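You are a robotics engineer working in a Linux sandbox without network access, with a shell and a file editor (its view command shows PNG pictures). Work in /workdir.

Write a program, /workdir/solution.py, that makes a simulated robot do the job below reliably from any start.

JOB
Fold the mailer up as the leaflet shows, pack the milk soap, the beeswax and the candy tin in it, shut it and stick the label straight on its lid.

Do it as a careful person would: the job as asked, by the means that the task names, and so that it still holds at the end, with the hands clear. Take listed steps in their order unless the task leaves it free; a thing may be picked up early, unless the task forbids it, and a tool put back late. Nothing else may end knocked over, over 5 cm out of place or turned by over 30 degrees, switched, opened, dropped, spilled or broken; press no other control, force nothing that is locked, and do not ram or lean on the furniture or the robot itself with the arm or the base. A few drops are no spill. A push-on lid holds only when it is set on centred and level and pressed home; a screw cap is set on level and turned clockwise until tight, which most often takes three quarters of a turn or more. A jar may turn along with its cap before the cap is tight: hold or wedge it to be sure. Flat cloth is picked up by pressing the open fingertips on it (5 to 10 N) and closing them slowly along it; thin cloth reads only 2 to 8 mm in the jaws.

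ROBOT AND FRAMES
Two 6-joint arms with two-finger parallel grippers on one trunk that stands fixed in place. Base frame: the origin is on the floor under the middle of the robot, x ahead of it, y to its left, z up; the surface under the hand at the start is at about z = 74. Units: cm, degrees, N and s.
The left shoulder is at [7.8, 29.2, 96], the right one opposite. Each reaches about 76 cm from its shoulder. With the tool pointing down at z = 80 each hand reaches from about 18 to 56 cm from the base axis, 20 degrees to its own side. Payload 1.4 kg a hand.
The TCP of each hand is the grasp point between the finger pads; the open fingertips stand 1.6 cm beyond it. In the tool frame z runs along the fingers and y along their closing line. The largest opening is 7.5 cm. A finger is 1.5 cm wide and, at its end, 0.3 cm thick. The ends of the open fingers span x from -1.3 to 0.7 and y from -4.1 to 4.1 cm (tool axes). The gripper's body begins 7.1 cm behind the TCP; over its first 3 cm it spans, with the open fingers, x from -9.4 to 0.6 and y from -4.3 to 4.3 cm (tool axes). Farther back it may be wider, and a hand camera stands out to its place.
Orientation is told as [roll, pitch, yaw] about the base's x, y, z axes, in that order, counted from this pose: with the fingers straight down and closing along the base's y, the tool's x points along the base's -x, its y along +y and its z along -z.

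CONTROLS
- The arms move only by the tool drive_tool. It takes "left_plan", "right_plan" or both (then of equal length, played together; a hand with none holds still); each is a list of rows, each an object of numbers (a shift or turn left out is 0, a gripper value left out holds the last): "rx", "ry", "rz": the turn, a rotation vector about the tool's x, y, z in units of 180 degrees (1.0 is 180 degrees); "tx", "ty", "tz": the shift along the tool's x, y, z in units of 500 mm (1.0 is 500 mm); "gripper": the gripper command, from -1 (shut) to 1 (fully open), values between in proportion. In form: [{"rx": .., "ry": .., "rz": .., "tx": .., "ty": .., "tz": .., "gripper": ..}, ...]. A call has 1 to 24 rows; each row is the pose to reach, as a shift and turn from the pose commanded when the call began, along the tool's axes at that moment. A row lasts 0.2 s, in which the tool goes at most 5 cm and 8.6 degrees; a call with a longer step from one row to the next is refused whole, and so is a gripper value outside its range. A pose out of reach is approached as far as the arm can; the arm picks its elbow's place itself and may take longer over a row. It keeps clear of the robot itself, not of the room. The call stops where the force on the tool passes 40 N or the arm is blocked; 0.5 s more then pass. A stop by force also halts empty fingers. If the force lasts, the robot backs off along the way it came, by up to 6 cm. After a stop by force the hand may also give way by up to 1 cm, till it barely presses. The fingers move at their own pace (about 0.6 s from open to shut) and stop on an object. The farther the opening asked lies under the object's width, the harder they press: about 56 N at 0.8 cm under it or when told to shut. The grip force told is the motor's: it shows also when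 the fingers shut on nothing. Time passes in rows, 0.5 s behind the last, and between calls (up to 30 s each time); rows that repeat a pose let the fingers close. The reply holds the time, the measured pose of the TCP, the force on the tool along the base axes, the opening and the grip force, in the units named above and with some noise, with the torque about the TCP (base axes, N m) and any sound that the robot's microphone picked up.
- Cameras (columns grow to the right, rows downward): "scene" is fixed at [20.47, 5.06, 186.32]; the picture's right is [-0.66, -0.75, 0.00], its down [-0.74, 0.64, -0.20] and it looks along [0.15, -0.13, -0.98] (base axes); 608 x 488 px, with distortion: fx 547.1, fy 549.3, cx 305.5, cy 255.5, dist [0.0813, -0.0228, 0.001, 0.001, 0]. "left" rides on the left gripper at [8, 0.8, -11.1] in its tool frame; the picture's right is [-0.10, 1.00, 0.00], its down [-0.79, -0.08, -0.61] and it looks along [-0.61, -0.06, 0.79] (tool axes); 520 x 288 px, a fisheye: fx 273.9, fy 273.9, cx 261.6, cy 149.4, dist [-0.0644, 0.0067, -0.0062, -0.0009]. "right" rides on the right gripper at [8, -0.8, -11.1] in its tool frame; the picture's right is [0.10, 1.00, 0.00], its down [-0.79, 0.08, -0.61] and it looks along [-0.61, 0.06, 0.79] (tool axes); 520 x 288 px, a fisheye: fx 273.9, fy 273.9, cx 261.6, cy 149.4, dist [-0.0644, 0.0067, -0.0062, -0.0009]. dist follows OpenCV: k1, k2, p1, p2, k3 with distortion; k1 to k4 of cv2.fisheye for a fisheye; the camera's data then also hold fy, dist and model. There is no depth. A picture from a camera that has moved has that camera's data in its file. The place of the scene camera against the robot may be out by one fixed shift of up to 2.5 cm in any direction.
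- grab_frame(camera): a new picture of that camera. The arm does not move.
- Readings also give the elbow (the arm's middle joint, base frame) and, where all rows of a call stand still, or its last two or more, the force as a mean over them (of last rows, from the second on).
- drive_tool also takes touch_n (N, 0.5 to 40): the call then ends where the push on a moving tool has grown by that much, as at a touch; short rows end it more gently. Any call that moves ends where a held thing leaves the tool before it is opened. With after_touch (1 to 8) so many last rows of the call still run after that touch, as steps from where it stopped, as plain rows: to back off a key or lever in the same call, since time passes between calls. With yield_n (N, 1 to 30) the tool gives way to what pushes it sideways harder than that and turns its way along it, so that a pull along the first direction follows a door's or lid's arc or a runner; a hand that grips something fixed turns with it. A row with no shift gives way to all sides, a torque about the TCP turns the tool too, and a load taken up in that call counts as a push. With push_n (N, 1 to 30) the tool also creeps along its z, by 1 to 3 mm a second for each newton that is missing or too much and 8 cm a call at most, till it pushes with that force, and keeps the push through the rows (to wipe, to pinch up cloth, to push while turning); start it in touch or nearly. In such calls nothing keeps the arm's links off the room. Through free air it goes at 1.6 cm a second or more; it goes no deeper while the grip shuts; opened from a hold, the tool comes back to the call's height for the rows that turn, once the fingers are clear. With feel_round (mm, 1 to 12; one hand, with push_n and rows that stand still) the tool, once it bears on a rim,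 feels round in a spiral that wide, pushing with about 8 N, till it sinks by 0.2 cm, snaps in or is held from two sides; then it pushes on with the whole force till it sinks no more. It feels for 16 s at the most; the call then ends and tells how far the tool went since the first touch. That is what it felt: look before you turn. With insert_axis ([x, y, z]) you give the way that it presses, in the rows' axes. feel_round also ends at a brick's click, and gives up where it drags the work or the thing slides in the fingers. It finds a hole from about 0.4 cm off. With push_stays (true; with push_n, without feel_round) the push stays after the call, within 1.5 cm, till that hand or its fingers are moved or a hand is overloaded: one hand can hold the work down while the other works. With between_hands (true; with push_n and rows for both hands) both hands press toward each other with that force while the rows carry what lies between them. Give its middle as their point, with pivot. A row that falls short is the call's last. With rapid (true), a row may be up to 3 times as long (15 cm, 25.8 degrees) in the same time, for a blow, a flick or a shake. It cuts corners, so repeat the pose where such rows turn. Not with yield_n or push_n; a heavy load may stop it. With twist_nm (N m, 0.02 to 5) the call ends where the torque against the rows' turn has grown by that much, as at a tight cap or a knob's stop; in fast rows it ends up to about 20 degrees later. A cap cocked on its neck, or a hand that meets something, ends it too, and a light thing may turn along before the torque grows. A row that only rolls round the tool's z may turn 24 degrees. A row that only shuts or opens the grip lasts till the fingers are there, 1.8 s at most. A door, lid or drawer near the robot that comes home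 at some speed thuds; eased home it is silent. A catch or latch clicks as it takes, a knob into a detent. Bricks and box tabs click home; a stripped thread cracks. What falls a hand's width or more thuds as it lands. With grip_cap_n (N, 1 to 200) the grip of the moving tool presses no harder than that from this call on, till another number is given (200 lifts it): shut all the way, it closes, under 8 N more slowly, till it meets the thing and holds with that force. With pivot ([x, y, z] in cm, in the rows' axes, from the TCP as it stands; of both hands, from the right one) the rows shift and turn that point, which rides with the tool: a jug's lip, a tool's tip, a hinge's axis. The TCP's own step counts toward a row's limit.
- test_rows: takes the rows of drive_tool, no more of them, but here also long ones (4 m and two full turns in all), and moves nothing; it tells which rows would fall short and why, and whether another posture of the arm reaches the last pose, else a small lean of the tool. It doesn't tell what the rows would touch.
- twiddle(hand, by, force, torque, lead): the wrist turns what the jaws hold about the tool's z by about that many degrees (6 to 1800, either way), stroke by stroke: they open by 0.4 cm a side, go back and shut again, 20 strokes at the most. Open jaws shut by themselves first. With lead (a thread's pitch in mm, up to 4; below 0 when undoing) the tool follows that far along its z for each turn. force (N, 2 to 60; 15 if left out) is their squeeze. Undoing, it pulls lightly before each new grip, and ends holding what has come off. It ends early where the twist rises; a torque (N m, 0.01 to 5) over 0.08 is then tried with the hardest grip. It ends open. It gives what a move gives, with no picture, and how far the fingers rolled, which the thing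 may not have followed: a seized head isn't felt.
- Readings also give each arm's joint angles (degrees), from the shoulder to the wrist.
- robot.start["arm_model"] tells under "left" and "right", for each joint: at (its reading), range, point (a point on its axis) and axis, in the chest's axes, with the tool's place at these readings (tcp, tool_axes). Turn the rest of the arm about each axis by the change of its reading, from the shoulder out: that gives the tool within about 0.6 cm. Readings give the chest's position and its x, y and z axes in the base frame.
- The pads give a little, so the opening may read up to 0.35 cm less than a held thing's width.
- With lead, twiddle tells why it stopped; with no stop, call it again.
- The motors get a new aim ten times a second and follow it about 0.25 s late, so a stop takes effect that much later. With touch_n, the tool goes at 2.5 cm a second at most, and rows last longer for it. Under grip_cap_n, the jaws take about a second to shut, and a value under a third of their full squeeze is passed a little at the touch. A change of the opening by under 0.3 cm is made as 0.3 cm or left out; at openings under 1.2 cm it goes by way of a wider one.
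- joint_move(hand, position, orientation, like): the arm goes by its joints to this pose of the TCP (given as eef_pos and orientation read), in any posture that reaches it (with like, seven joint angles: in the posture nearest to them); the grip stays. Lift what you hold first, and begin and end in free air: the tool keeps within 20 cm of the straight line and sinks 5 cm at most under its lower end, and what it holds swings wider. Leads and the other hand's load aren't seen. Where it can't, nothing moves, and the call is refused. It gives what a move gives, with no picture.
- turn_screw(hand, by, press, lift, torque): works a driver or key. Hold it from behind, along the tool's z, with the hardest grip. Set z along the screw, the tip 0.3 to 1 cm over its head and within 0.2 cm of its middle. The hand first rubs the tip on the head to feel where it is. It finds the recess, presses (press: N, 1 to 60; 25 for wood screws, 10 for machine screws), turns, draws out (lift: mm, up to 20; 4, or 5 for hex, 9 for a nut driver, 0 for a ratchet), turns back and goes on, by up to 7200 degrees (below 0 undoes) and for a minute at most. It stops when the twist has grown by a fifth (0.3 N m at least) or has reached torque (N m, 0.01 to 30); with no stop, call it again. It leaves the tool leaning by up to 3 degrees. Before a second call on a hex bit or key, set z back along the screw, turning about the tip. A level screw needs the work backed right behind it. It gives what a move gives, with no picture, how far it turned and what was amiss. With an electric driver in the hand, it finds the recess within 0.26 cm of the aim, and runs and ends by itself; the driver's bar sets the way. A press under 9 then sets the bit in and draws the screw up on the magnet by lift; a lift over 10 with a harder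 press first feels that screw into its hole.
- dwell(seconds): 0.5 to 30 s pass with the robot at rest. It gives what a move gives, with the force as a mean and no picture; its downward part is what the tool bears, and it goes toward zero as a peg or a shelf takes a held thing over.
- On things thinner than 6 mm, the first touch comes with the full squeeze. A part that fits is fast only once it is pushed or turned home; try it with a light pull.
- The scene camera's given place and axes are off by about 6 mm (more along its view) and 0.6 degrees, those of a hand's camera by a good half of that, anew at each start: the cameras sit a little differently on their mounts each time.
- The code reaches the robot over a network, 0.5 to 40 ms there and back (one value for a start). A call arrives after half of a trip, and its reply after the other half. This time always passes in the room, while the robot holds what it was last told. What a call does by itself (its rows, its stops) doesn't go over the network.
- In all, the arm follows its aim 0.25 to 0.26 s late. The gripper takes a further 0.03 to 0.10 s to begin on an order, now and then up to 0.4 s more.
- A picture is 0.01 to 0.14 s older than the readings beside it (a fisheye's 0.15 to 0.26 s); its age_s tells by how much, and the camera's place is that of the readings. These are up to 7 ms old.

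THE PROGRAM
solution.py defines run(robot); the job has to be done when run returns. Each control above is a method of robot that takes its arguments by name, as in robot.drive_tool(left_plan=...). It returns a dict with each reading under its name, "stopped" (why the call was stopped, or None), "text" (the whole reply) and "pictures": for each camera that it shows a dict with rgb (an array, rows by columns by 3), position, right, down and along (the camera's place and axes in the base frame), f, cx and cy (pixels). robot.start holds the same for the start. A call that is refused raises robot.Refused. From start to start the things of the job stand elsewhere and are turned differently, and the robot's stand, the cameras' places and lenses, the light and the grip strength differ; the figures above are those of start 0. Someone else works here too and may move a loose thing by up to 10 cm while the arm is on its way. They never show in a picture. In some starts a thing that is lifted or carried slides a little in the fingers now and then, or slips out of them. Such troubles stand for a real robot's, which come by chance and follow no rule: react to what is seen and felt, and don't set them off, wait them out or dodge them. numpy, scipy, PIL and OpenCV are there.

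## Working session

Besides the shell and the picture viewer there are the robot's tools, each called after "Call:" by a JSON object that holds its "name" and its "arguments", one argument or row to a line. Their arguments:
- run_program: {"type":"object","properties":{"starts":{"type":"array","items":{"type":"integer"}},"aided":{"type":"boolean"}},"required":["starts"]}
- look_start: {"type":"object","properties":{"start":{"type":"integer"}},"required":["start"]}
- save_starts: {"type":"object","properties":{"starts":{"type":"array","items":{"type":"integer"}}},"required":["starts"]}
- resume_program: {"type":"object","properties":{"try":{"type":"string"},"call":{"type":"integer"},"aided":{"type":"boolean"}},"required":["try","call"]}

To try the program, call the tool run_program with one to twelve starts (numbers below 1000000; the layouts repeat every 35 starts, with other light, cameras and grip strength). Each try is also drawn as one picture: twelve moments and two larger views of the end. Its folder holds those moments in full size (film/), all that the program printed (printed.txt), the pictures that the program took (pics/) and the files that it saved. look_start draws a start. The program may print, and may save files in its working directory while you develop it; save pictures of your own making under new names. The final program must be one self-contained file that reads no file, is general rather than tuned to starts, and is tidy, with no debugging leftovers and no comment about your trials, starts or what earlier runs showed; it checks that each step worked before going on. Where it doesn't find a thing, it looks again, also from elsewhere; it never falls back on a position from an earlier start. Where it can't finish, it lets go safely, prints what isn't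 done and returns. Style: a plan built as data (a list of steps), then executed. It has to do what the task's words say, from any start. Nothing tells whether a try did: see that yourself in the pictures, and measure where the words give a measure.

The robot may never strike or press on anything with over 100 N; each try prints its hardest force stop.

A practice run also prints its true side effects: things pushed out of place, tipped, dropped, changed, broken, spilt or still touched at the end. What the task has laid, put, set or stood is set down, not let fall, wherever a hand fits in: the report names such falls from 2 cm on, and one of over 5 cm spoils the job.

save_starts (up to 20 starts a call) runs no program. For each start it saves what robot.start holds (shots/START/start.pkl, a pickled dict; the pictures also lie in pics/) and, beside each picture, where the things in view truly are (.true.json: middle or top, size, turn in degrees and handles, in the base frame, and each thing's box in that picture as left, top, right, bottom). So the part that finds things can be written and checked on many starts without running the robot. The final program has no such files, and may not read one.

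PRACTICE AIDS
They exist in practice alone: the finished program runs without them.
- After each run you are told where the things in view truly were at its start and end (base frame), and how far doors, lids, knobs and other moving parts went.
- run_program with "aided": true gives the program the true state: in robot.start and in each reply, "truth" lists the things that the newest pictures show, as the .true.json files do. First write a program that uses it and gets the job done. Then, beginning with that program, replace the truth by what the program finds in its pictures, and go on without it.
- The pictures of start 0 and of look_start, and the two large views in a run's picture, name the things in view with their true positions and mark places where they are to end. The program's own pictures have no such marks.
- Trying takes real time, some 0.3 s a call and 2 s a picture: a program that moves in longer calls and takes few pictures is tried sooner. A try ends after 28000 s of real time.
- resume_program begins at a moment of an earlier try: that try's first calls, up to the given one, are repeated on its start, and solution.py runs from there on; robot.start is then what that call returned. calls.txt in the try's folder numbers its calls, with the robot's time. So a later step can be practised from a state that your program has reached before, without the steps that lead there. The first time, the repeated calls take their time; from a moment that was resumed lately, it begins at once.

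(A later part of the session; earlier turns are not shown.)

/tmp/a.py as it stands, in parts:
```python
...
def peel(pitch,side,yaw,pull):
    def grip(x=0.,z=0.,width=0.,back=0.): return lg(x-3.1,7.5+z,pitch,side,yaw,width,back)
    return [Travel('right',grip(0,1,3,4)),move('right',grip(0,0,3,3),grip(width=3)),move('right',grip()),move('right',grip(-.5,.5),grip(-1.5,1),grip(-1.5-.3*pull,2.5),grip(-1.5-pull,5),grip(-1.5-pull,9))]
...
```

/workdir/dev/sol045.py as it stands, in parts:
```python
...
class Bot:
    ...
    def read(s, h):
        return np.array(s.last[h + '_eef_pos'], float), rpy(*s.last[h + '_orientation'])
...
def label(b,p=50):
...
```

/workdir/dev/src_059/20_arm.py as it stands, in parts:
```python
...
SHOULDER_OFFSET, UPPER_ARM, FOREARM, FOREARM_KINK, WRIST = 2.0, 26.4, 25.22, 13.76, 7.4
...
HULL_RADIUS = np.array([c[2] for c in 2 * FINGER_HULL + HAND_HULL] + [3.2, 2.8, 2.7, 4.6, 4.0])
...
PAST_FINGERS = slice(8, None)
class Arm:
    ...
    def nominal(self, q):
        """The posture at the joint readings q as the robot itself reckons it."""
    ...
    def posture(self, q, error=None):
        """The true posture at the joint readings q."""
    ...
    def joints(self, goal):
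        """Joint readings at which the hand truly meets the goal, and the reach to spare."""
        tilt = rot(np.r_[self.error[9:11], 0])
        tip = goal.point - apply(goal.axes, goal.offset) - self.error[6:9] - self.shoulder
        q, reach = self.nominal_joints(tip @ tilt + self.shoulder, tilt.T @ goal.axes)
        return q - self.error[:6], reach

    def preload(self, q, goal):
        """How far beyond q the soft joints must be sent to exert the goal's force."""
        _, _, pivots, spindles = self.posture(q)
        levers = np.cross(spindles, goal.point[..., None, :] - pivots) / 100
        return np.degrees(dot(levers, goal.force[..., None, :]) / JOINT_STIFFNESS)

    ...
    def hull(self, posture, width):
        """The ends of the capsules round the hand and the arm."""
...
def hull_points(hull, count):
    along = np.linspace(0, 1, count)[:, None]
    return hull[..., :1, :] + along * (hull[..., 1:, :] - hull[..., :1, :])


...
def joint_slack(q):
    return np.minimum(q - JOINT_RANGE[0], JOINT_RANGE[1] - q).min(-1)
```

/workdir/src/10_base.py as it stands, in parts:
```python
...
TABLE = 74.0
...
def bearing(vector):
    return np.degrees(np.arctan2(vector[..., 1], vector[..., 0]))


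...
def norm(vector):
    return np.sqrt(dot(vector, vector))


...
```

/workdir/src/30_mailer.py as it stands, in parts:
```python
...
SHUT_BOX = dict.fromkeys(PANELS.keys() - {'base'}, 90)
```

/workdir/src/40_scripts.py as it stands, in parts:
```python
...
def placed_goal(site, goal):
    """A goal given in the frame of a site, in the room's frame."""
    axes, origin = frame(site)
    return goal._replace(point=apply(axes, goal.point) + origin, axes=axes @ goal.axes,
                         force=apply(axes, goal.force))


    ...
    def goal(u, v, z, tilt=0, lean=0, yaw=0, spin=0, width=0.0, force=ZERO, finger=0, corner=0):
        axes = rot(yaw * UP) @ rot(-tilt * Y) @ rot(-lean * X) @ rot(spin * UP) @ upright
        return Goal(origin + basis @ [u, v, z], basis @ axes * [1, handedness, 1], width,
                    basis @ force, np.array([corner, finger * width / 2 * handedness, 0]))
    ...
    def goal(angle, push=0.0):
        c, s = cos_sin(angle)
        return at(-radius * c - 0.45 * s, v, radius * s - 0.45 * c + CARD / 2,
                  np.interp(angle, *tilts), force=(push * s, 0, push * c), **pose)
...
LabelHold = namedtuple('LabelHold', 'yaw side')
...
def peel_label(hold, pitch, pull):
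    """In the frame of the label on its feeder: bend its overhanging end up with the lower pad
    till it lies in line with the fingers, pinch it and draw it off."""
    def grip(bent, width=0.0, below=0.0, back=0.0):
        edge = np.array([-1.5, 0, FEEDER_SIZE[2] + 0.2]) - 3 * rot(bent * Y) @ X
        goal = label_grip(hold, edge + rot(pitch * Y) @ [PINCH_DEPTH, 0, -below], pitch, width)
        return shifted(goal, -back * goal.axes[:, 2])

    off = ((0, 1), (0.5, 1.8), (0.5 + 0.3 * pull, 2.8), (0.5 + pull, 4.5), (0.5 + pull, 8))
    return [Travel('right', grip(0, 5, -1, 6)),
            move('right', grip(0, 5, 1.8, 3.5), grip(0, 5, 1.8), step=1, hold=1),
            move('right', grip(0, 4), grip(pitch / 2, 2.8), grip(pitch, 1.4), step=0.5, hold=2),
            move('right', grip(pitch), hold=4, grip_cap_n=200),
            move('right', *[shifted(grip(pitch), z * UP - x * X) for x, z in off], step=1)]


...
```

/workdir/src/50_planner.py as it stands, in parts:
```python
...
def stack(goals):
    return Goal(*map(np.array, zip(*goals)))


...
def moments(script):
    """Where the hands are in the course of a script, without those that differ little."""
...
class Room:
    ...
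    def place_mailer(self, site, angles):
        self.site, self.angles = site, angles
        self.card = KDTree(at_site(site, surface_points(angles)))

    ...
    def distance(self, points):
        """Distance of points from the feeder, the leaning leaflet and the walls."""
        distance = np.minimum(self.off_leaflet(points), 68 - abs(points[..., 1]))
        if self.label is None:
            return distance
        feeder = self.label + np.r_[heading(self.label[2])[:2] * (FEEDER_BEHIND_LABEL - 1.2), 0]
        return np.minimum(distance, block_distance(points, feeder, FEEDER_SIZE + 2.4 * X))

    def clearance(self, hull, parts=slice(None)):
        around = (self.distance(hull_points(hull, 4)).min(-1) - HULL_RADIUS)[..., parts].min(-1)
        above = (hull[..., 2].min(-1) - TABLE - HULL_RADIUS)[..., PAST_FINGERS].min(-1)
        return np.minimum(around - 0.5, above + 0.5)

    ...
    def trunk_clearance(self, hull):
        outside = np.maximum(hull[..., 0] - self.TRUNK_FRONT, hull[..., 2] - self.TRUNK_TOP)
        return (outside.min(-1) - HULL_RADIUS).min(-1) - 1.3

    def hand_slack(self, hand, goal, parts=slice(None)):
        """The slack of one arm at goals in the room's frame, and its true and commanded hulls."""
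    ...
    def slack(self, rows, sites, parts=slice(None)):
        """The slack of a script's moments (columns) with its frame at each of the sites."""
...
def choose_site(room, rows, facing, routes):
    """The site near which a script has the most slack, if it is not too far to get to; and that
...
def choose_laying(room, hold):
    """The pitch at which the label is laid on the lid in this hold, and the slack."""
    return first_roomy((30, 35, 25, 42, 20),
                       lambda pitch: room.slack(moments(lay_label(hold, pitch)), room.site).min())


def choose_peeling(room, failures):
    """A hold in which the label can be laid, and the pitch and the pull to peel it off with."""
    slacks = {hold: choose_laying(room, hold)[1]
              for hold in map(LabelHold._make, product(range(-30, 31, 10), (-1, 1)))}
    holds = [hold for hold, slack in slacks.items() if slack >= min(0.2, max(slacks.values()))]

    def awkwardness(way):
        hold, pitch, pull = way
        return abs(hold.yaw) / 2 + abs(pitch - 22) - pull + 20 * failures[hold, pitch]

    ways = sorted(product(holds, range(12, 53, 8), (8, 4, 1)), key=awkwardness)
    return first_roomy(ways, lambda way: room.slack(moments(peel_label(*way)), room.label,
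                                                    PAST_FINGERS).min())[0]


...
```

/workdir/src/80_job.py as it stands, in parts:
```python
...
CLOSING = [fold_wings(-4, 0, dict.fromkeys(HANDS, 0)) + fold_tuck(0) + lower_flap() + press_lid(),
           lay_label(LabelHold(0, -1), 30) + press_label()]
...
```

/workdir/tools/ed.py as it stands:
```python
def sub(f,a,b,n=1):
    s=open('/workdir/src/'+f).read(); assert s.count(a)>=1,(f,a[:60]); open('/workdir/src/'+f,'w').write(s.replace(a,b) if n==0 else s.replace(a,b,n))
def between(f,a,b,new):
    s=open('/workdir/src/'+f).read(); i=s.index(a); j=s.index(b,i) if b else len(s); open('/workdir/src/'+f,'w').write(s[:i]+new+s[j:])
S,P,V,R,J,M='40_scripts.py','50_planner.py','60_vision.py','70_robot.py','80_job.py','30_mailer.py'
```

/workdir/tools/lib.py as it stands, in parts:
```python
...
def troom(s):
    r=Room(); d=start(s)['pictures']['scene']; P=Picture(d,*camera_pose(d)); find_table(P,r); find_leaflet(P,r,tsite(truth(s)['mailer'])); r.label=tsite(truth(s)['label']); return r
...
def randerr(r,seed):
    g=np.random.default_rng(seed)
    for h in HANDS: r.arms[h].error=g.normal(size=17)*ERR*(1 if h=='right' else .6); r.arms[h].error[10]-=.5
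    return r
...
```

```bash
cd /workdir; cat tools/turn.py; cat > tools/peel.py <<'EOF'
exec(open('/workdir/tools/lib.py').read())
class Free:
    def cost(s,sites): return np.zeros(len(sites))
rows=[row for s in CLOSING for row in moments(s)]
OPEN_BOX={k:v for k,v in SHUT_BOX.items() if k not in('lid','tuck','left wing','right wing')}
for s in eval(sys.argv[1]):
    r=randerr(troom(s),s); r.place_mailer(np.array([40.,0,0]),OPEN_BOX); site,sl=choose_site(r,rows,0,Free()); r.place_mailer(site,SHUT_BOX)
    way=choose_peeling(r,Counter()); print(s,site,round(sl,2),tuple(way[0]),way[1:],'peel %.2f'%r.slack(moments(peel_label(*way)),r.label,PAST_FINGERS).min(),'lay',choose_laying(r,way[0]),flush=True)
EOF
(time python3 tools/peel.py "range(35)") 2>&1 | tail -42
```

```text
exec(open('/workdir/tools/drag.py').read().split("if __name__")[0])
spins=eval(sys.argv[2]); rows=[row for s in END_WALLS for row in moments(s)]
for s in eval(sys.argv[1]):
    r=randerr(troom(s),s); r.place_mailer(tsite(truth(s)['mailer']),FLAT); t=time.time()
    ways=list(product(range(len(NOTCH_PAIRS)),spins)); grips=[partial(in_notches,r.arms,NOTCH_PAIRS[k],sp) for k,sp in ways]
    routes=Routes(r,grips); target,sl=choose_site(r,rows,90,routes); t=time.time()-t; o=''
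    for g,sites in routes.legs(target):
        sc=slide_blank(grips[g],sites); m=moments(sc)
        ms=min(r.hands_slack({h:stack([row[h]]) for h in row})[0] for row in m); G=grips[g](sites); d=''
        for h in HANDS:
            A=r.arms[h]; q=A.joints(G[h])[0]; dp=np.diff(G[h].point,axis=0); rat=[]
            for qq,v in zip(q,dp):
                p,J=jac(A,qq,ZERO); C=J/KD@J.T; rat.append(C[2,:2]@unit(v[:2])/C[2,2])
            rat=np.array(rat); rr=norm((G[h].point-A.shoulder)[:,:2])
            d+=' %s r%.0f>%.0f d%.1f/%.0fcm'%(h[0],rr[0],rr[-1],rat.max(),norm(dp)[rat>.55].sum())
        o+=' | %s→%s sl%.1f'%(ways[g],sites[-1].round().astype(int),ms)+d
    print(s,r.site.round().astype(int),'e%.0f %.0fs c%.0f s%.1f'%(r.near,t,routes.cost(target),sl),o,flush=True)
0 [44. -2.  0.] 1.0 (-10, -1) (28, 4) peel 0.84 lay (30, np.float64(1.930540728933228))
1 [46. -4.  0.] 0.03 (10, 1) (36, 8) peel 0.61 lay (30, np.float64(0.6526279314562231))
2 [46.  0.  0.] 0.63 (0, -1) (20, 8) peel 4.02 lay (30, np.float64(1.0603862105929067))
3 [44.  0.  0.] 1.0 (-10, -1) (28, 8) peel 1.31 lay (30, np.float64(1.414357961204378))
4 [44.  2.  0.] 1.0 (20, 1) (28, 8) peel 1.13 lay (30, np.float64(0.3215255206097775))
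5 [46.  0.  0.] 1.0 (0, -1) (28, 4) peel 1.73 lay (30, np.float64(1.1754149808074572))
6 [44. -2.  0.] 0.89 (20, 1) (20, 8) peel 1.13 lay (30, np.float64(0.7480240306215885))
7 [46.  0.  0.] 0.39 (0, -1) (20, 8) peel 3.27 lay (30, np.float64(0.39334277462031575))
8 [44.  0.  0.] 0.95 (0, -1) (20, 8) peel 2.72 lay (30, np.float64(1.0852598891150051))
9 [46.  0.  0.] 1.0 (0, -1) (20, 8) peel 4.70 lay (30, np.float64(1.7748352219242605))
10 [46. -4.  0.] 0.3 (0, -1) (20, 4) peel 1.31 lay (30, np.float64(2.0))
11 [44. -2.  0.] 0.38 (-10, -1) (52, 8) peel 0.63 lay (30, np.float64(1.5818972455891085))
12 [44.  0.  0.] 1.0 (0, -1) (20, 8) peel 4.70 lay (30, np.float64(2.0))
13 [46.  2.  0.] 1.0 (0, -1) (20, 8) peel 2.06 lay (30, np.float64(2.0))
14 [46.  0.  0.] 1.0 (20, 1) (52, 4) peel -1.09 lay (30, np.float64(0.6314850311567047))
15 [44.  2.  0.] 1.0 (30, 1) (52, 8) peel -1.36 lay (30, np.float64(1.6846137887464276))
16 [46.  0.  0.] 1.0 (0, -1) (20, 8) peel 4.70 lay (30, np.float64(1.238274217971029))
17 [44.  0.  0.] 1.0 (20, 1) (28, 4) peel 0.58 lay (25, np.float64(1.0114934599468437))
18 [44. -2.  0.] 0.77 (-10, -1) (36, 8) peel 1.11 lay (30, np.float64(1.5240795172958712))
19 [44. -4.  0.] 0.91 (0, -1) (28, 8) peel 0.86 lay (30, np.float64(1.6477284114719601))
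20 [44.  2.  0.] 1.0 (0, -1) (20, 4) peel 2.06 lay (30, np.float64(1.2243942299169077))
21 [44.  0.  0.] 1.0 (0, -1) (20, 8) peel 4.70 lay (30, np.float64(1.5323492689526403))
22 [46. -6.  0.] 0.01 (10, 1) (36, 8) peel 1.51 lay (30, np.float64(1.723391325626811))
23 [46. -4.  0.] 0.79 (0, -1) (20, 4) peel 0.47 lay (30, np.float64(1.6066896346591306))
24 [46. -2.  0.] 0.69 (-10, -1) (20, 4) peel 0.68 lay (30, np.float64(1.262749043513424))
25 [46.  0.  0.] 1.0 (-30, -1) (28, 4) peel 0.36 lay (30, np.float64(1.0306970397131974))
26 [46.  2.  0.] -0.01 (0, -1) (28, 8) peel 0.94 lay (35, np.float64(1.3328181874945073))
27 [44.  0.  0.] 1.0 (20, 1) (20, 4) peel 0.46 lay (30, np.float64(1.1312635463927734))
28 [44.  0.  0.] 1.0 (0, -1) (20, 8) peel 2.29 lay (30, np.float64(2.0))
29 [44.  0.  0.] 0.94 (0, -1) (20, 8) peel 4.70 lay (30, np.float64(2.0))
30 [44.  0.  0.] 1.0 (0, -1) (20, 8) peel 4.70 lay (30, np.float64(2.0))
31 [44. -2.  0.] 1.0 (-20, -1) (20, 4) peel 1.51 lay (30, np.float64(1.8631919426697325))
32 [44.  0.  0.] 1.0 (20, 1) (20, 8) peel 0.87 lay (30, np.float64(0.8948412047378298))
33 [44.  0.  0.] 1.0 (0, -1) (20, 4) peel 1.06 lay (30, np.float64(1.8473416986638085))
34 [46.  0.  0.] 0.95 (0, -1) (20, 8) peel 4.70 lay (30, np.float64(1.686755419464373))

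real	0m55.857s
user	0m51.930s
sys	0m4.039s
```

```bash
cd /workdir; cat tools/why.py; cat > /tmp/p2.py <<'EOF'
exec(open('/workdir/tools/peel.py').read().split("for s in eval")[0])
def parts(r,hand,goal):
    arm=r.arms[hand]; q,reach=arm.joints(goal); sent=q+arm.preload(q,goal); true=arm.hull(arm.posture(q),goal.width); told=arm.hull(arm.nominal(sent),goal.width)
    d=(r.distance(hull_points(true,4)).min(-1)-HULL_RADIUS)[...,PAST_FINGERS]
    return dict(reach=(reach+.5).min(),bent=((q[...,2]-FOREARM_KINK-12)/6).min(),js=((joint_slack(q)-1)/3).min(),clear=r.clearance(true,PAST_FINGERS).min(),part=8+d.min(0).argmin(),above=(true[...,2].min(-1)-TABLE-HULL_RADIUS)[...,PAST_FINGERS].min(),trunk=r.trunk_clearance(told).min()),q
for s in (14,15,11):
    r=randerr(troom(s),s); r.place_mailer(np.array([46.,0,0]),SHUT_BOX); print(s,r.label,r.near,r.leaflet, norm(r.label[:2]-r.arms['right'].shoulder[:2]), bearing(r.label-r.arms['right'].shoulder))
    res=[]
    for yaw,side,pitch,pull in product(range(-60,61,10),(-1,1),range(12,69,8),(8,4,1)):
        hold=LabelHold(yaw,side); res.append((r.slack(moments(peel_label(hold,pitch,pull)),r.label,PAST_FINGERS).min(),yaw,side,pitch,pull))
    res.sort(reverse=True)
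    for sl,yaw,side,pitch,pull in res[:8]+[x for x in res if abs(x[1])<=30 and x[3]<53][:4]:
        hold=LabelHold(yaw,side); g=placed_goal(r.label,stack([m['right'] for m in moments(peel_label(hold,pitch,pull))])); p,q=parts(r,'right',g)
        print(' %.2f'%sl,yaw,side,pitch,pull,'lay %s %.2f'%choose_laying(r,hold),{k:round(float(v),1) for k,v in p.items()},q[0].round())
EOF
python3 /tmp/p2.py
```

```text
# why.py "script expr" "sites" layout : tight rows and which term limits them
exec(open('/workdir/tools/lib.py').read())
NAMES=['f%d'%k for k in range(8)]+['body','rail-','rail+','stalk','cam','wrist','w5','knuckle','fore','fork','upper']
def pair(a,b):
    d=segment_distance(a[:,None],b[None])-GUARD_RADIUS[:,None]-GUARD_RADIUS; i,j=np.unravel_index(d.argmin(),d.shape); return d[i,j]+.3,'%s/%s'%(NAMES[i],NAMES[j])
def terms(r,row,site):
    T={}; H={}
    for h,g in row.items():
        g=placed_goal(site,g); a=r.arms[h]; q,reach=a.joints(g); sent=q+a.preload(q,g); true,told=H[h]=a.hull(a.posture(q),g.width),a.hull(a.nominal(sent),g.width); k=h[0]
        T[k+' reach']=reach+.5; T[k+' bent']=(min(q[2],sent[2])-FOREARM_KINK-12)/6
        for nm,x in (('sent',sent),('q',q)):
            js=np.minimum(x-JOINT_RANGE[0],JOINT_RANGE[1]-x); T[k+' joint%d'%js.argmin()]=min(T.get(k+' joint%d'%js.argmin(),9),(js.min()-1)/3)
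        T[k+' room']=r.clearance(true); o=np.maximum(told[...,0]-16.6,told[...,2]-86).min(-1)-HULL_RADIUS; T[k+' trunk '+NAMES[o.argmin()]]=r.trunk_clearance(told)
    if len(row)==2:
        for i,nm in enumerate(('true','told')):
            d,p=pair(H['left'][i],H['right'][i]); T[nm+' '+p]=d
    return T
def why(r,script,site,limit=1.0):
    rows=moments(script); worst={}
    for k,row in enumerate(rows):
        for n,v in terms(r,row,site).items():
            if v<limit and v<worst.get(n,(9,))[0]: worst[n]=(v,k,{h[0]:g.point.round(1).tolist() for h,g in row.items()})
    for n,(v,k,p) in sorted(worst.items(),key=lambda x:x[1][0]): print('   %5.2f %-22s row %d/%d %s'%(v,n,k,len(rows),p))
if __name__=='__main__':
    for s in eval(sys.argv[3]):
        r=randerr(troom(s),s)
        for site in eval(sys.argv[2]):
            print(s,site); why(r,eval(sys.argv[1]),np.array(site,float))
14 [ 34.5 -43.   18. ] 19.0 [65.96  5.75  0.04] 31.32491021535417 -24.51964268819076
 3.49 10 1 68 4 lay 25 -0.60 {'reach': 17.8, 'bent': 14.3, 'js': 10.0, 'clear': 4.3, 'part': 14.0, 'above': 12.2, 'trunk': 3.5} [-48.  22. 112.  47.  67.  23.]
 3.49 10 1 68 1 lay 25 -0.60 {'reach': 17.1, 'bent': 13.9, 'js': 10.7, 'clear': 4.5, 'part': 14.0, 'above': 12.2, 'trunk': 3.5} [-48.  22. 112.  47.  67.  23.]
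 3.17 0 1 68 8 lay 20 -2.66 {'reach': 21.7, 'bent': 16.1, 'js': 12.3, 'clear': 5.7, 'part': 14.0, 'above': 13.5, 'trunk': 3.2} [-45.  10. 125.  35.  71.  29.]
 3.17 0 1 68 4 lay 20 -2.66 {'reach': 21.2, 'bent': 15.9, 'js': 13.3, 'clear': 7.1, 'part': 10.0, 'above': 13.5, 'trunk': 3.2} [-45.  10. 125.  35.  71.  29.]
 3.17 0 1 68 1 lay 20 -2.66 {'reach': 20.5, 'bent': 15.5, 'js': 13.9, 'clear': 7.1, 'part': 10.0, 'above': 13.5, 'trunk': 3.2} [-45.  10. 125.  35.  71.  29.]
 2.99 -10 1 68 8 lay 20 -8.65 {'reach': 25.0, 'bent': 17.6, 'js': 10.5, 'clear': 7.2, 'part': 10.0, 'above': 13.6, 'trunk': 3.0} [-41.  -2. 136.  26.  78.  36.]
 2.99 -10 1 68 4 lay 20 -8.65 {'reach': 24.5, 'bent': 17.4, 'js': 10.5, 'clear': 7.2, 'part': 10.0, 'above': 13.6, 'trunk': 3.0} [-41.  -2. 136.  26.  78.  36.]
 2.99 -10 1 68 1 lay 20 -8.65 {'reach': 23.7, 'bent': 17.0, 'js': 10.5, 'clear': 7.2, 'part': 10.0, 'above': 13.6, 'trunk': 3.0} [-41.  -2. 136.  26.  78.  36.]
 0.76 10 1 52 8 lay 25 -0.60 {'reach': 19.7, 'bent': 15.2, 'js': 9.6, 'clear': 0.8, 'part': 14.0, 'above': 10.5, 'trunk': 0.8} [-58.  20. 119.  42.  52.  11.]
 0.76 10 1 52 4 lay 25 -0.60 {'reach': 19.9, 'bent': 15.3, 'js': 11.6, 'clear': 2.3, 'part': 14.0, 'above': 10.5, 'trunk': 0.8} [-58.  20. 119.  42.  52.  11.]
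 0.76 10 1 52 1 lay 25 -0.60 {'reach': 19.8, 'bent': 15.2, 'js': 13.1, 'clear': 2.3, 'part': 14.0, 'above': 10.5, 'trunk': 0.8} [-58.  20. 119.  42.  52.  11.]
 0.39 -10 1 52 8 lay 20 -8.65 {'reach': 27.2, 'bent': 18.5, 'js': 7.9, 'clear': 7.0, 'part': 14.0, 'above': 11.8, 'trunk': 0.4} [-54.  -6. 146.  16.  59.  29.]
15 [ 30.4 -32.9   0. ] 15.5 [ 60.04 -13.     0.15] 24.571731725704637 -6.777948734199046
 1.98 -60 -1 68 1 lay 42 -17.00 {'reach': 19.7, 'bent': 15.1, 'js': 3.6, 'clear': 3.4, 'part': 10.0, 'above': 2.9, 'trunk': 2.0} [ 45.  42. 116.  73. 138. -10.]
 1.51 -60 -1 60 1 lay 42 -17.00 {'reach': 20.4, 'bent': 15.4, 'js': 4.1, 'clear': 3.2, 'part': 10.0, 'above': 2.7, 'trunk': 1.5} [ 47.  41. 118.  72. 141.  -2.]
 1.26 -60 -1 68 4 lay 42 -17.00 {'reach': 19.7, 'bent': 15.1, 'js': 3.0, 'clear': 3.4, 'part': 10.0, 'above': 2.9, 'trunk': 1.3} [ 45.  42. 116.  73. 138. -10.]
 1.13 -60 -1 52 1 lay 42 -17.00 {'reach': 21.0, 'bent': 15.7, 'js': 4.5, 'clear': 3.1, 'part': 10.0, 'above': 2.6, 'trunk': 1.1} [ 49.  41. 120.  73. 143.   7.]
 1.05 -50 -1 68 1 lay 42 -13.78 {'reach': 23.3, 'bent': 16.7, 'js': 6.1, 'clear': 4.3, 'part': 10.0, 'above': 4.9, 'trunk': 1.0} [ 45.  28. 126.  63. 136. -21.]
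 0.78 -60 -1 44 1 lay 42 -17.00 {'reach': 21.4, 'bent': 15.9, 'js': 4.4, 'clear': 3.1, 'part': 10.0, 'above': 2.6, 'trunk': 0.8} [ 50.  42. 121.  74. 146.  17.]
 0.78 -60 -1 60 4 lay 42 -17.00 {'reach': 20.4, 'bent': 15.4, 'js': 3.4, 'clear': 3.2, 'part': 10.0, 'above': 2.7, 'trunk': 0.8} [ 47.  41. 118.  72. 141.  -2.]
 0.57 -40 -1 68 4 lay 42 -10.08 {'reach': 26.8, 'bent': 18.2, 'js': 6.5, 'clear': 4.8, 'part': 8.0, 'above': 6.9, 'trunk': 0.6} [ 42.  14. 135.  54. 132. -32.]
 -0.91 -30 -1 52 8 lay 25 0.29 {'reach': 33.8, 'bent': 21.1, 'js': 3.4, 'clear': 5.1, 'part': 8.0, 'above': 7.7, 'trunk': -0.9} [ 48.  -7. 153.  41. 138. -29.]
 -0.91 -30 -1 52 4 lay 25 0.29 {'reach': 33.8, 'bent': 21.1, 'js': 3.4, 'clear': 5.1, 'part': 8.0, 'above': 7.7, 'trunk': -0.9} [ 48.  -7. 153.  41. 138. -29.]
 -0.91 -30 -1 52 1 lay 25 0.29 {'reach': 33.7, 'bent': 21.1, 'js': 3.4, 'clear': 5.1, 'part': 8.0, 'above': 7.7, 'trunk': -0.9} [ 48.  -7. 153.  41. 138. -29.]
 -1.36 30 1 52 8 lay 30 2.20 {'reach': 27.4, 'bent': 18.5, 'js': 4.2, 'clear': 5.1, 'part': 8.0, 'above': 7.7, 'trunk': -1.4} [-62.   9. 137.  53.  47.  12.]
11 [ 32.4 -33.7  -1. ] 20.5 [68.24 -4.75  0.12] 26.658019431308094 -7.978124515592092
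 4.33 -50 -1 68 1 lay 42 -13.02 {'reach': 20.7, 'bent': 15.3, 'js': 7.1, 'clear': 4.3, 'part': 10.0, 'above': 4.9, 'trunk': 4.6} [ 42.  33. 118.  62. 137. -25.]
 3.91 -50 -1 68 4 lay 42 -13.02 {'reach': 20.7, 'bent': 15.3, 'js': 6.1, 'clear': 4.3, 'part': 10.0, 'above': 4.9, 'trunk': 3.9} [ 42.  33. 118.  62. 137. -25.]
 3.75 -40 -1 68 1 lay 42 -9.25 {'reach': 24.2, 'bent': 16.9, 'js': 9.5, 'clear': 4.8, 'part': 8.0, 'above': 6.9, 'trunk': 3.8} [ 40.  19. 127.  52. 133. -36.]
 3.67 -50 -1 60 1 lay 42 -13.02 {'reach': 21.9, 'bent': 15.9, 'js': 8.3, 'clear': 4.3, 'part': 10.0, 'above': 4.6, 'trunk': 3.7} [ 45.  31. 121.  59. 141. -18.]
 3.56 50 1 68 1 lay 30 2.31 {'reach': 16.6, 'bent': 13.4, 'js': 3.9, 'clear': 3.6, 'part': 15.0, 'above': 4.9, 'trunk': 3.8} [-50.  40. 106.  72.  49.  15.]
 3.38 -60 -1 68 1 lay 42 -16.31 {'reach': 17.0, 'bent': 13.6, 'js': 4.0, 'clear': 3.4, 'part': 10.0, 'above': 2.9, 'trunk': 4.7} [ 43.  46. 107.  74. 140. -14.]
 3.28 50 1 68 4 lay 30 2.31 {'reach': 16.6, 'bent': 13.4, 'js': 3.4, 'clear': 3.6, 'part': 15.0, 'above': 4.9, 'trunk': 3.3} [-50.  40. 106.  72.  49.  15.]
 3.24 -30 -1 68 1 lay 25 0.34 {'reach': 27.3, 'bent': 18.3, 'js': 9.0, 'clear': 5.1, 'part': 8.0, 'above': 8.8, 'trunk': 3.2} [ 36.   6. 136.  44. 127. -48.]
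 1.13 -30 -1 52 4 lay 25 0.34 {'reach': 31.8, 'bent': 20.1, 'js': 5.8, 'clear': 5.1, 'part': 8.0, 'above': 7.7, 'trunk': 1.1} [ 44.  -0. 147.  34. 137. -37.]
 1.13 -30 -1 52 1 lay 25 0.34 {'reach': 31.8, 'bent': 20.1, 'js': 5.8, 'clear': 5.1, 'part': 8.0, 'above': 7.7, 'trunk': 1.1} [ 44.  -0. 147.  34. 137. -37.]
 0.91 -30 -1 52 8 lay 25 0.34 {'reach': 31.8, 'bent': 20.1, 'js': 5.8, 'clear': 5.1, 'part': 8.0, 'above': 7.7, 'trunk': 0.9} [ 44.  -0. 147.  34. 137. -37.]
 0.88 -20 -1 52 8 lay 30 1.86 {'reach': 35.2, 'bent': 21.5, 'js': 3.0, 'clear': 5.7, 'part': 8.0, 'above': 9.2, 'trunk': 0.9} [ 38. -18. 155.  27. 130. -51.]
```

```bash
cd /workdir; python3 - <<'EOF'
exec(open('/workdir/tools/peel.py').read().split("for s in eval")[0])
for s in (14,15,11,25,17):
    r=randerr(troom(s),s); r.place_mailer(np.array([46.,0,0]),SHUT_BOX)
    for yaw,side,pitch,pull in ((20,1,52,4),(20,1,60,4),(30,1,52,8),(30,1,60,8),(30,1,68,8),(40,1,52,4),(40,1,60,4),(50,1,52,4),(50,1,60,4),(-30,-1,60,4),(-20,-1,60,4),(20,1,28,4),(20,1,36,4)):
        hold=LabelHold(yaw,side); g=placed_goal(r.label,stack([m['right'] for m in moments(peel_label(hold,pitch,pull))]))
        sl,true,told=r.hand_slack('right',g,PAST_FINGERS); o=np.maximum(told[...,0]-16.6,told[...,2]-86).min(-1)-HULL_RADIUS; i,j=np.unravel_index(o.argmin(),o.shape)
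        print(s,yaw,side,pitch,pull,'%.2f'%sl.min(),'row',sl.argmin(),'trunk %.1f'%(o.min()-1.3),'row',i,'/',len(o),'part',j,told[i,j].round().tolist())
EOF
```

```text
14 20 1 52 4 -1.09 row 0 trunk 1.2 row 2 / 8 part 12 [[20.0, -45.0, 91.0], [20.0, -45.0, 91.0]]
14 20 1 60 4 -0.06 row 0 trunk 2.3 row 2 / 8 part 12 [[22.0, -44.0, 92.0], [22.0, -44.0, 92.0]]
14 30 1 52 8 -3.71 row 0 trunk 1.0 row 7 / 9 part 10 [[23.0, -54.0, 93.0], [18.0, -56.0, 89.0]]
14 30 1 60 8 -2.90 row 0 trunk 2.1 row 7 / 9 part 10 [[25.0, -54.0, 94.0], [19.0, -56.0, 91.0]]
14 30 1 68 8 -1.99 row 7 trunk 3.1 row 7 / 9 part 10 [[26.0, -53.0, 94.0], [20.0, -55.0, 92.0]]
14 40 1 52 4 -5.88 row 0 trunk 2.0 row 2 / 8 part 12 [[22.0, -50.0, 90.0], [22.0, -50.0, 90.0]]
14 40 1 60 4 -5.05 row 0 trunk 3.7 row 2 / 8 part 12 [[24.0, -50.0, 92.0], [24.0, -50.0, 91.0]]
14 50 1 52 4 -8.56 row 0 trunk 2.7 row 1 / 8 part 12 [[23.0, -56.0, 91.0], [23.0, -56.0, 91.0]]
14 50 1 60 4 -7.88 row 0 trunk 4.5 row 1 / 8 part 12 [[24.0, -55.0, 93.0], [24.0, -55.0, 93.0]]
14 -30 -1 60 4 -2.14 row 6 trunk 0.7 row 2 / 8 part 8 [[24.0, -35.0, 87.0], [22.0, -34.0, 90.0]]
14 -20 -1 60 4 -5.41 row 6 trunk 0.7 row 1 / 8 part 9 [[20.0, -35.0, 87.0], [25.0, -33.0, 90.0]]
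14 20 1 28 4 -3.25 row 2 trunk -3.3 row 2 / 7 part 12 [[17.0, -46.0, 86.0], [17.0, -45.0, 86.0]]
14 20 1 36 4 -2.58 row 0 trunk -1.6 row 2 / 7 part 12 [[18.0, -45.0, 88.0], [18.0, -45.0, 88.0]]
15 20 1 52 4 -1.86 row 2 trunk -1.9 row 2 / 8 part 10 [[23.0, -38.0, 90.0], [17.0, -38.0, 87.0]]
15 20 1 60 4 -0.95 row 2 trunk -1.0 row 2 / 8 part 10 [[24.0, -38.0, 90.0], [18.0, -38.0, 88.0]]
15 30 1 52 8 -1.36 row 2 trunk -1.4 row 2 / 9 part 10 [[23.0, -40.0, 90.0], [18.0, -40.0, 86.0]]
15 30 1 60 8 -0.80 row 1 trunk -0.8 row 1 / 9 part 9 [[24.0, -48.0, 89.0], [18.0, -47.0, 86.0]]
15 30 1 68 8 -0.20 row 1 trunk -0.2 row 1 / 9 part 9 [[25.0, -48.0, 89.0], [19.0, -48.0, 87.0]]
15 40 1 52 4 -1.31 row 1 trunk -1.3 row 1 / 8 part 3 [[20.0, -48.0, 82.0], [17.0, -41.0, 87.0]]
15 40 1 60 4 -0.39 row 1 trunk -0.4 row 1 / 8 part 3 [[20.0, -48.0, 83.0], [18.0, -42.0, 88.0]]
15 50 1 52 4 -1.44 row 1 trunk -1.4 row 1 / 8 part 14 [[20.0, -55.0, 89.0], [21.0, -58.0, 85.0]]
15 50 1 60 4 -0.68 row 1 trunk -0.7 row 1 / 8 part 10 [[24.0, -46.0, 91.0], [18.0, -46.0, 88.0]]
15 -30 -1 60 4 -0.32 row 2 trunk -0.3 row 2 / 8 part 10 [[19.0, -28.0, 87.0], [25.0, -28.0, 90.0]]
15 -20 -1 60 4 -0.92 row 2 trunk -0.9 row 2 / 8 part 10 [[18.0, -30.0, 88.0], [24.0, -30.0, 90.0]]
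15 20 1 28 4 -4.06 row 1 trunk -4.1 row 1 / 7 part 3 [[17.0, -45.0, 82.0], [15.0, -37.0, 84.0]]
15 20 1 36 4 -3.54 row 1 trunk -3.5 row 1 / 7 part 9 [[20.0, -46.0, 90.0], [16.0, -45.0, 85.0]]
11 20 1 52 4 0.52 row 1 trunk 0.5 row 1 / 8 part 10 [[24.0, -39.0, 93.0], [19.0, -39.0, 89.0]]
11 20 1 60 4 1.72 row 1 trunk 1.7 row 1 / 8 part 10 [[26.0, -39.0, 93.0], [20.0, -39.0, 90.0]]
11 30 1 52 8 0.38 row 6 trunk 0.4 row 6 / 9 part 9 [[25.0, -45.0, 92.0], [19.0, -45.0, 88.0]]
11 30 1 60 8 0.88 row 6 trunk 0.9 row 6 / 9 part 9 [[26.0, -45.0, 92.0], [20.0, -45.0, 89.0]]
11 30 1 68 8 1.42 row 7 trunk 1.4 row 7 / 9 part 2 [[20.0, -41.0, 89.0], [20.0, -44.0, 89.0]]
11 40 1 52 4 1.01 row 1 trunk 1.0 row 1 / 8 part 14 [[22.0, -53.0, 92.0], [25.0, -56.0, 89.0]]
11 40 1 60 4 2.17 row 6 trunk 2.2 row 6 / 8 part 9 [[27.0, -46.0, 92.0], [21.0, -46.0, 89.0]]
11 50 1 52 4 1.76 row 6 trunk 1.8 row 6 / 8 part 8 [[23.0, -46.0, 91.0], [21.0, -49.0, 93.0]]
11 50 1 60 4 2.49 row 6 trunk 2.5 row 6 / 8 part 8 [[23.0, -46.0, 92.0], [22.0, -49.0, 94.0]]
11 -30 -1 60 4 2.05 row 6 trunk 2.1 row 6 / 8 part 9 [[21.0, -20.0, 91.0], [27.0, -20.0, 94.0]]
11 -20 -1 60 4 2.05 row 1 trunk 2.0 row 1 / 8 part 10 [[21.0, -27.0, 91.0], [26.0, -27.0, 94.0]]
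11 20 1 28 4 -2.54 row 2 trunk -2.5 row 2 / 7 part 8 [[21.0, -42.0, 86.0], [18.0, -43.0, 88.0]]
11 20 1 36 4 -1.67 row 1 trunk -1.7 row 1 / 7 part 10 [[22.0, -39.0, 91.0], [17.0, -39.0, 86.0]]
25 20 1 52 4 -3.72 row 0 trunk 4.7 row 0 / 8 part 18 [[7.0, -31.0, 96.0], [24.0, -47.0, 110.0]]
25 20 1 60 4 -2.34 row 0 trunk 4.7 row 0 / 8 part 18 [[8.0, -31.0, 96.0], [25.0, -46.0, 109.0]]
25 30 1 52 8 -7.09 row 0 trunk 4.7 row 0 / 9 part 18 [[7.0, -31.0, 96.0], [26.0, -49.0, 99.0]]
25 30 1 60 8 -7.01 row 0 trunk 4.7 row 0 / 9 part 18 [[8.0, -31.0, 96.0], [27.0, -49.0, 100.0]]
25 30 1 68 8 -7.39 row 8 trunk 4.7 row 0 / 9 part 18 [[8.0, -31.0, 96.0], [28.0, -48.0, 100.0]]
25 40 1 52 4 -12.25 row 7 trunk 4.2 row 1 / 8 part 17 [[27.0, -50.0, 96.0], [36.0, -58.0, 93.0]]
25 40 1 60 4 -12.03 row 7 trunk 4.6 row 1 / 8 part 17 [[27.0, -49.0, 97.0], [37.0, -57.0, 94.0]]
25 50 1 52 4 -14.99 row 7 trunk 4.4 row 1 / 8 part 17 [[27.0, -49.0, 94.0], [36.0, -57.0, 91.0]]
25 50 1 60 4 -14.64 row 7 trunk 4.7 row 0 / 8 part 18 [[8.0, -31.0, 96.0], [28.0, -48.0, 96.0]]
25 -30 -1 60 4 -3.95 row 7 trunk 4.7 row 0 / 8 part 18 [[8.0, -30.0, 96.0], [9.0, -31.0, 122.0]]
25 -20 -1 60 4 -5.68 row 6 trunk 4.7 row 0 / 8 part 18 [[8.0, -31.0, 96.0], [9.0, -31.0, 122.0]]
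25 20 1 28 4 -6.91 row 0 trunk 4.7 row 0 / 7 part 18 [[7.0, -32.0, 96.0], [22.0, -50.0, 109.0]]
25 20 1 36 4 -6.07 row 0 trunk 4.7 row 0 / 7 part 18 [[7.0, -32.0, 96.0], [22.0, -48.0, 110.0]]
17 20 1 52 4 4.10 row 0 trunk 4.7 row 0 / 8 part 18 [[7.0, -31.0, 96.0], [17.0, -41.0, 119.0]]
17 20 1 60 4 4.70 row 0 trunk 4.7 row 0 / 8 part 18 [[8.0, -31.0, 96.0], [18.0, -40.0, 119.0]]
17 30 1 52 8 0.69 row 8 trunk 4.7 row 0 / 9 part 18 [[7.0, -31.0, 96.0], [21.0, -44.0, 115.0]]
17 30 1 60 8 1.14 row 8 trunk 4.7 row 0 / 9 part 18 [[8.0, -31.0, 96.0], [22.0, -43.0, 115.0]]
17 30 1 68 8 1.04 row 8 trunk 4.7 row 0 / 9 part 18 [[8.0, -31.0, 96.0], [23.0, -43.0, 114.0]]
17 40 1 52 4 -2.46 row 0 trunk 4.7 row 0 / 8 part 18 [[7.0, -31.0, 96.0], [24.0, -47.0, 109.0]]
17 40 1 60 4 -2.39 row 0 trunk 4.7 row 0 / 8 part 18 [[8.0, -31.0, 96.0], [25.0, -46.0, 109.0]]
17 50 1 52 4 -10.45 row 0 trunk 4.7 row 0 / 8 part 18 [[8.0, -31.0, 96.0], [27.0, -48.0, 100.0]]
17 50 1 60 4 -11.42 row 0 trunk 4.7 row 0 / 8 part 18 [[8.0, -31.0, 96.0], [28.0, -48.0, 99.0]]
17 -30 -1 60 4 -1.96 row 7 trunk 2.5 row 2 / 8 part 13 [[22.0, -31.0, 94.0], [23.0, -31.0, 93.0]]
17 -20 -1 60 4 -4.97 row 7 trunk 3.7 row 1 / 8 part 9 [[23.0, -32.0, 89.0], [27.0, -29.0, 93.0]]
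17 20 1 28 4 0.58 row 1 trunk 0.6 row 1 / 7 part 12 [[20.0, -46.0, 90.0], [20.0, -46.0, 90.0]]
17 20 1 36 4 1.48 row 0 trunk 2.7 row 1 / 7 part 12 [[21.0, -46.0, 92.0], [21.0, -46.0, 92.0]]
```

View /workdir/shots/15/pics/000_scene.png

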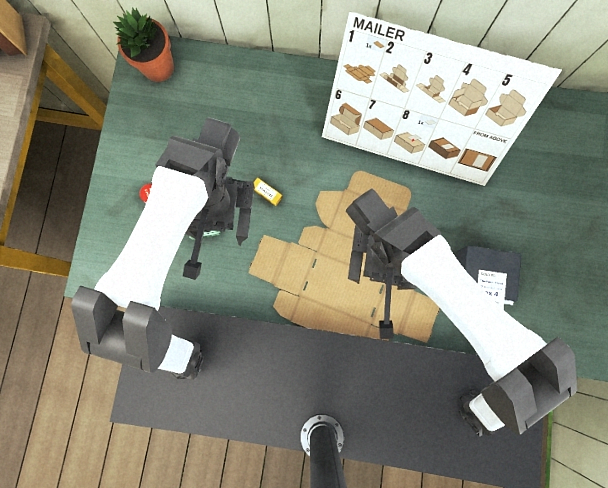

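```bash
cd /workdir; cat > /tmp/e4.py <<'EOF'
exec(open('/workdir/tools/ed.py').read())
sub(S,"grip(0, 5, -1, 6)","grip(0, 7, 0, 6)")
sub(S,"grip(0, 5, 1.8, 3.5), grip(0, 5, 1.8)","grip(0, 7, 1.8, 3.5), grip(0, 7, 1.8)")
sub(P,"range(12, 53, 8)","range(12, 61, 8)")
sub(P,"product(range(-30, 31, 10), (-1, 1))","product(range(-30, 41, 10), (-1, 1))")
EOF
python3 /tmp/e4.py; python3 tools/peel.py "[1,4,11,14,15,17,18,22,23,25,27,32]"; sed -i 's/for s in (14,15,11):/for s in (14,15):/' /tmp/p2.py; sed -i 's/range(-60,61,10)/range(-30,51,5)/; s/range(12,69,8)/range(36,61,8)/; s/res\[:8\]+.*/[x for x in res if x[4]==4][:10]:/' /tmp/p2.py; python3 /tmp/p2.py
```

```text
1 [46. -4.  0.] 0.03 (10, 1) (36, 8) peel 0.61 lay (30, np.float64(0.6526279314562231))
4 [44.  2.  0.] 1.0 (20, 1) (20, 4) peel 0.47 lay (30, np.float64(0.3215255206097775))
11 [44. -2.  0.] 0.38 (0, -1) (52, 8) peel 0.63 lay (30, np.float64(1.8946256693354513))
14 [46.  0.  0.] 1.0 (20, 1) (60, 4) peel -0.06 lay (30, np.float64(0.6314850311567047))
15 [44.  2.  0.] 1.0 (30, 1) (60, 8) peel -0.17 lay (30, np.float64(1.6846137887464276))
17 [44.  0.  0.] 1.0 (20, 1) (28, 4) peel 0.70 lay (25, np.float64(1.0114934599468437))
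18 [44. -2.  0.] 0.77 (-10, -1) (28, 8) peel 0.45 lay (30, np.float64(1.5240795172958712))
22 [46. -6.  0.] 0.01 (10, 1) (28, 8) peel 0.39 lay (30, np.float64(1.723391325626811))
23 [46. -4.  0.] 0.79 (0, -1) (20, 4) peel 0.47 lay (30, np.float64(1.6066896346591306))
25 [46.  0.  0.] 1.0 (-20, -1) (20, 1) peel 0.45 lay (30, np.float64(1.8631919426697325))
27 [44.  0.  0.] 1.0 (20, 1) (20, 4) peel 0.46 lay (30, np.float64(1.1312635463927734))
32 [44.  0.  0.] 1.0 (20, 1) (20, 8) peel 0.87 lay (30, np.float64(0.8948412047378298))
14 [ 34.5 -43.   18. ] 19.0 [65.96  5.75  0.04] 31.32491021535417 -24.51964268819076
 2.67 10 1 60 4 lay 25 -0.60 {'reach': 19.0, 'bent': 14.8, 'js': 10.9, 'clear': 3.3, 'part': 14.0, 'above': 11.9, 'trunk': 2.7} [-53.  20. 116.  44.  60.  17.]
 2.56 5 1 60 4 lay 20 -0.77 {'reach': 20.7, 'bent': 15.7, 'js': 12.8, 'clear': 4.8, 'part': 14.0, 'above': 12.6, 'trunk': 2.6} [-52.  14. 123.  37.  61.  21.]
 2.51 -10 1 60 4 lay 20 -8.65 {'reach': 26.1, 'bent': 18.1, 'js': 9.5, 'clear': 7.2, 'part': 10.0, 'above': 13.3, 'trunk': 2.5} [-47.  -5. 141.  21.  69.  32.]
 2.51 0 1 60 4 lay 20 -2.66 {'reach': 22.6, 'bent': 16.5, 'js': 13.0, 'clear': 6.4, 'part': 14.0, 'above': 13.1, 'trunk': 2.5} [-51.   8. 129.  31.  63.  25.]
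 2.48 -5 1 60 4 lay 20 -5.24 {'reach': 24.4, 'bent': 17.3, 'js': 11.2, 'clear': 7.2, 'part': 10.0, 'above': 13.2, 'trunk': 2.5} [-49.   1. 135.  26.  66.  29.]
 2.44 -15 1 60 4 lay 42 -12.27 {'reach': 27.9, 'bent': 18.8, 'js': 7.8, 'clear': 7.1, 'part': 10.0, 'above': 13.2, 'trunk': 2.4} [-45. -11. 147.  16.  73.  36.]
 1.65 15 1 60 4 lay 25 0.30 {'reach': 17.0, 'bent': 13.8, 'js': 9.1, 'clear': 1.6, 'part': 14.0, 'above': 11.2, 'trunk': 2.8} [-54.  26. 109.  50.  58.  14.]
 1.61 -20 1 60 4 lay 42 -14.66 {'reach': 29.6, 'bent': 19.5, 'js': 6.2, 'clear': 7.0, 'part': 10.0, 'above': 13.1, 'trunk': 1.6} [-41. -17. 152.  12.  78.  40.]
 1.50 -30 1 60 4 lay 42 -19.61 {'reach': 33.0, 'bent': 20.9, 'js': 3.1, 'clear': 6.5, 'part': 10.0, 'above': 11.5, 'trunk': 1.5} [-32. -28. 161.   5.  90.  49.]
 1.35 -15 1 52 4 lay 42 -12.27 {'reach': 29.6, 'bent': 19.5, 'js': 6.4, 'clear': 7.1, 'part': 10.0, 'above': 12.3, 'trunk': 1.4} [-52. -13. 152.  11.  63.  33.]
15 [ 30.4 -32.9   0. ] 15.5 [ 60.04 -13.     0.15] 24.571731725704637 -6.777948734199046
 0.24 -30 -1 60 4 lay 25 0.29 {'reach': 32.0, 'bent': 20.4, 'js': 5.3, 'clear': 5.3, 'part': 8.0, 'above': 8.8, 'trunk': 0.2} [ 43.  -5. 148.  44. 132. -37.]
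 -0.01 -25 -1 60 4 lay 30 0.31 {'reach': 33.3, 'bent': 20.9, 'js': 4.1, 'clear': 5.5, 'part': 8.0, 'above': 9.6, 'trunk': -0.0} [ 40. -13. 152.  41. 129. -44.]
 -0.01 35 1 60 4 lay 30 1.68 {'reach': 24.1, 'bent': 17.1, 'js': 5.5, 'clear': 5.1, 'part': 8.0, 'above': 7.9, 'trunk': -0.0} [-58.  17. 128.  59.  51.  16.]
 -0.17 30 1 60 4 lay 30 2.20 {'reach': 26.1, 'bent': 18.0, 'js': 6.5, 'clear': 5.3, 'part': 8.0, 'above': 8.8, 'trunk': -0.2} [-58.   9. 133.  54.  53.  21.]
 -0.24 -20 -1 60 4 lay 30 1.86 {'reach': 33.8, 'bent': 21.1, 'js': 3.0, 'clear': 5.8, 'part': 8.0, 'above': 10.4, 'trunk': -0.2} [ 36. -22. 155.  40. 125. -51.]
 -0.37 40 1 60 4 lay 30 2.06 {'reach': 22.1, 'bent': 16.2, 'js': 4.4, 'clear': 4.9, 'part': 10.0, 'above': 7.0, 'trunk': -0.4} [-59.  24. 123.  64.  50.  11.]
 -0.50 -25 -1 52 4 lay 30 0.31 {'reach': 35.1, 'bent': 21.7, 'js': 2.4, 'clear': 5.5, 'part': 8.0, 'above': 9.1, 'trunk': -0.5} [ 46. -16. 157.  39. 135. -37.]
 -0.52 25 1 60 4 lay 30 2.01 {'reach': 28.0, 'bent': 18.8, 'js': 7.4, 'clear': 5.5, 'part': 8.0, 'above': 9.6, 'trunk': -0.5} [-56.   2. 138.  50.  54.  26.]
 -0.62 -25 1 60 4 lay 42 -16.78 {'reach': 34.0, 'bent': 21.2, 'js': 1.2, 'clear': 6.8, 'part': 10.0, 'above': 12.5, 'trunk': -0.6} [ 15. -42. 159.  47. 124. 107.]
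 -0.63 50 1 60 4 lay 30 2.21 {'reach': 18.2, 'bent': 14.4, 'js': 2.1, 'clear': 3.8, 'part': 15.0, 'above': 5.1, 'trunk': -0.6} [-59.  37. 112.  75.  49.   2.]
```

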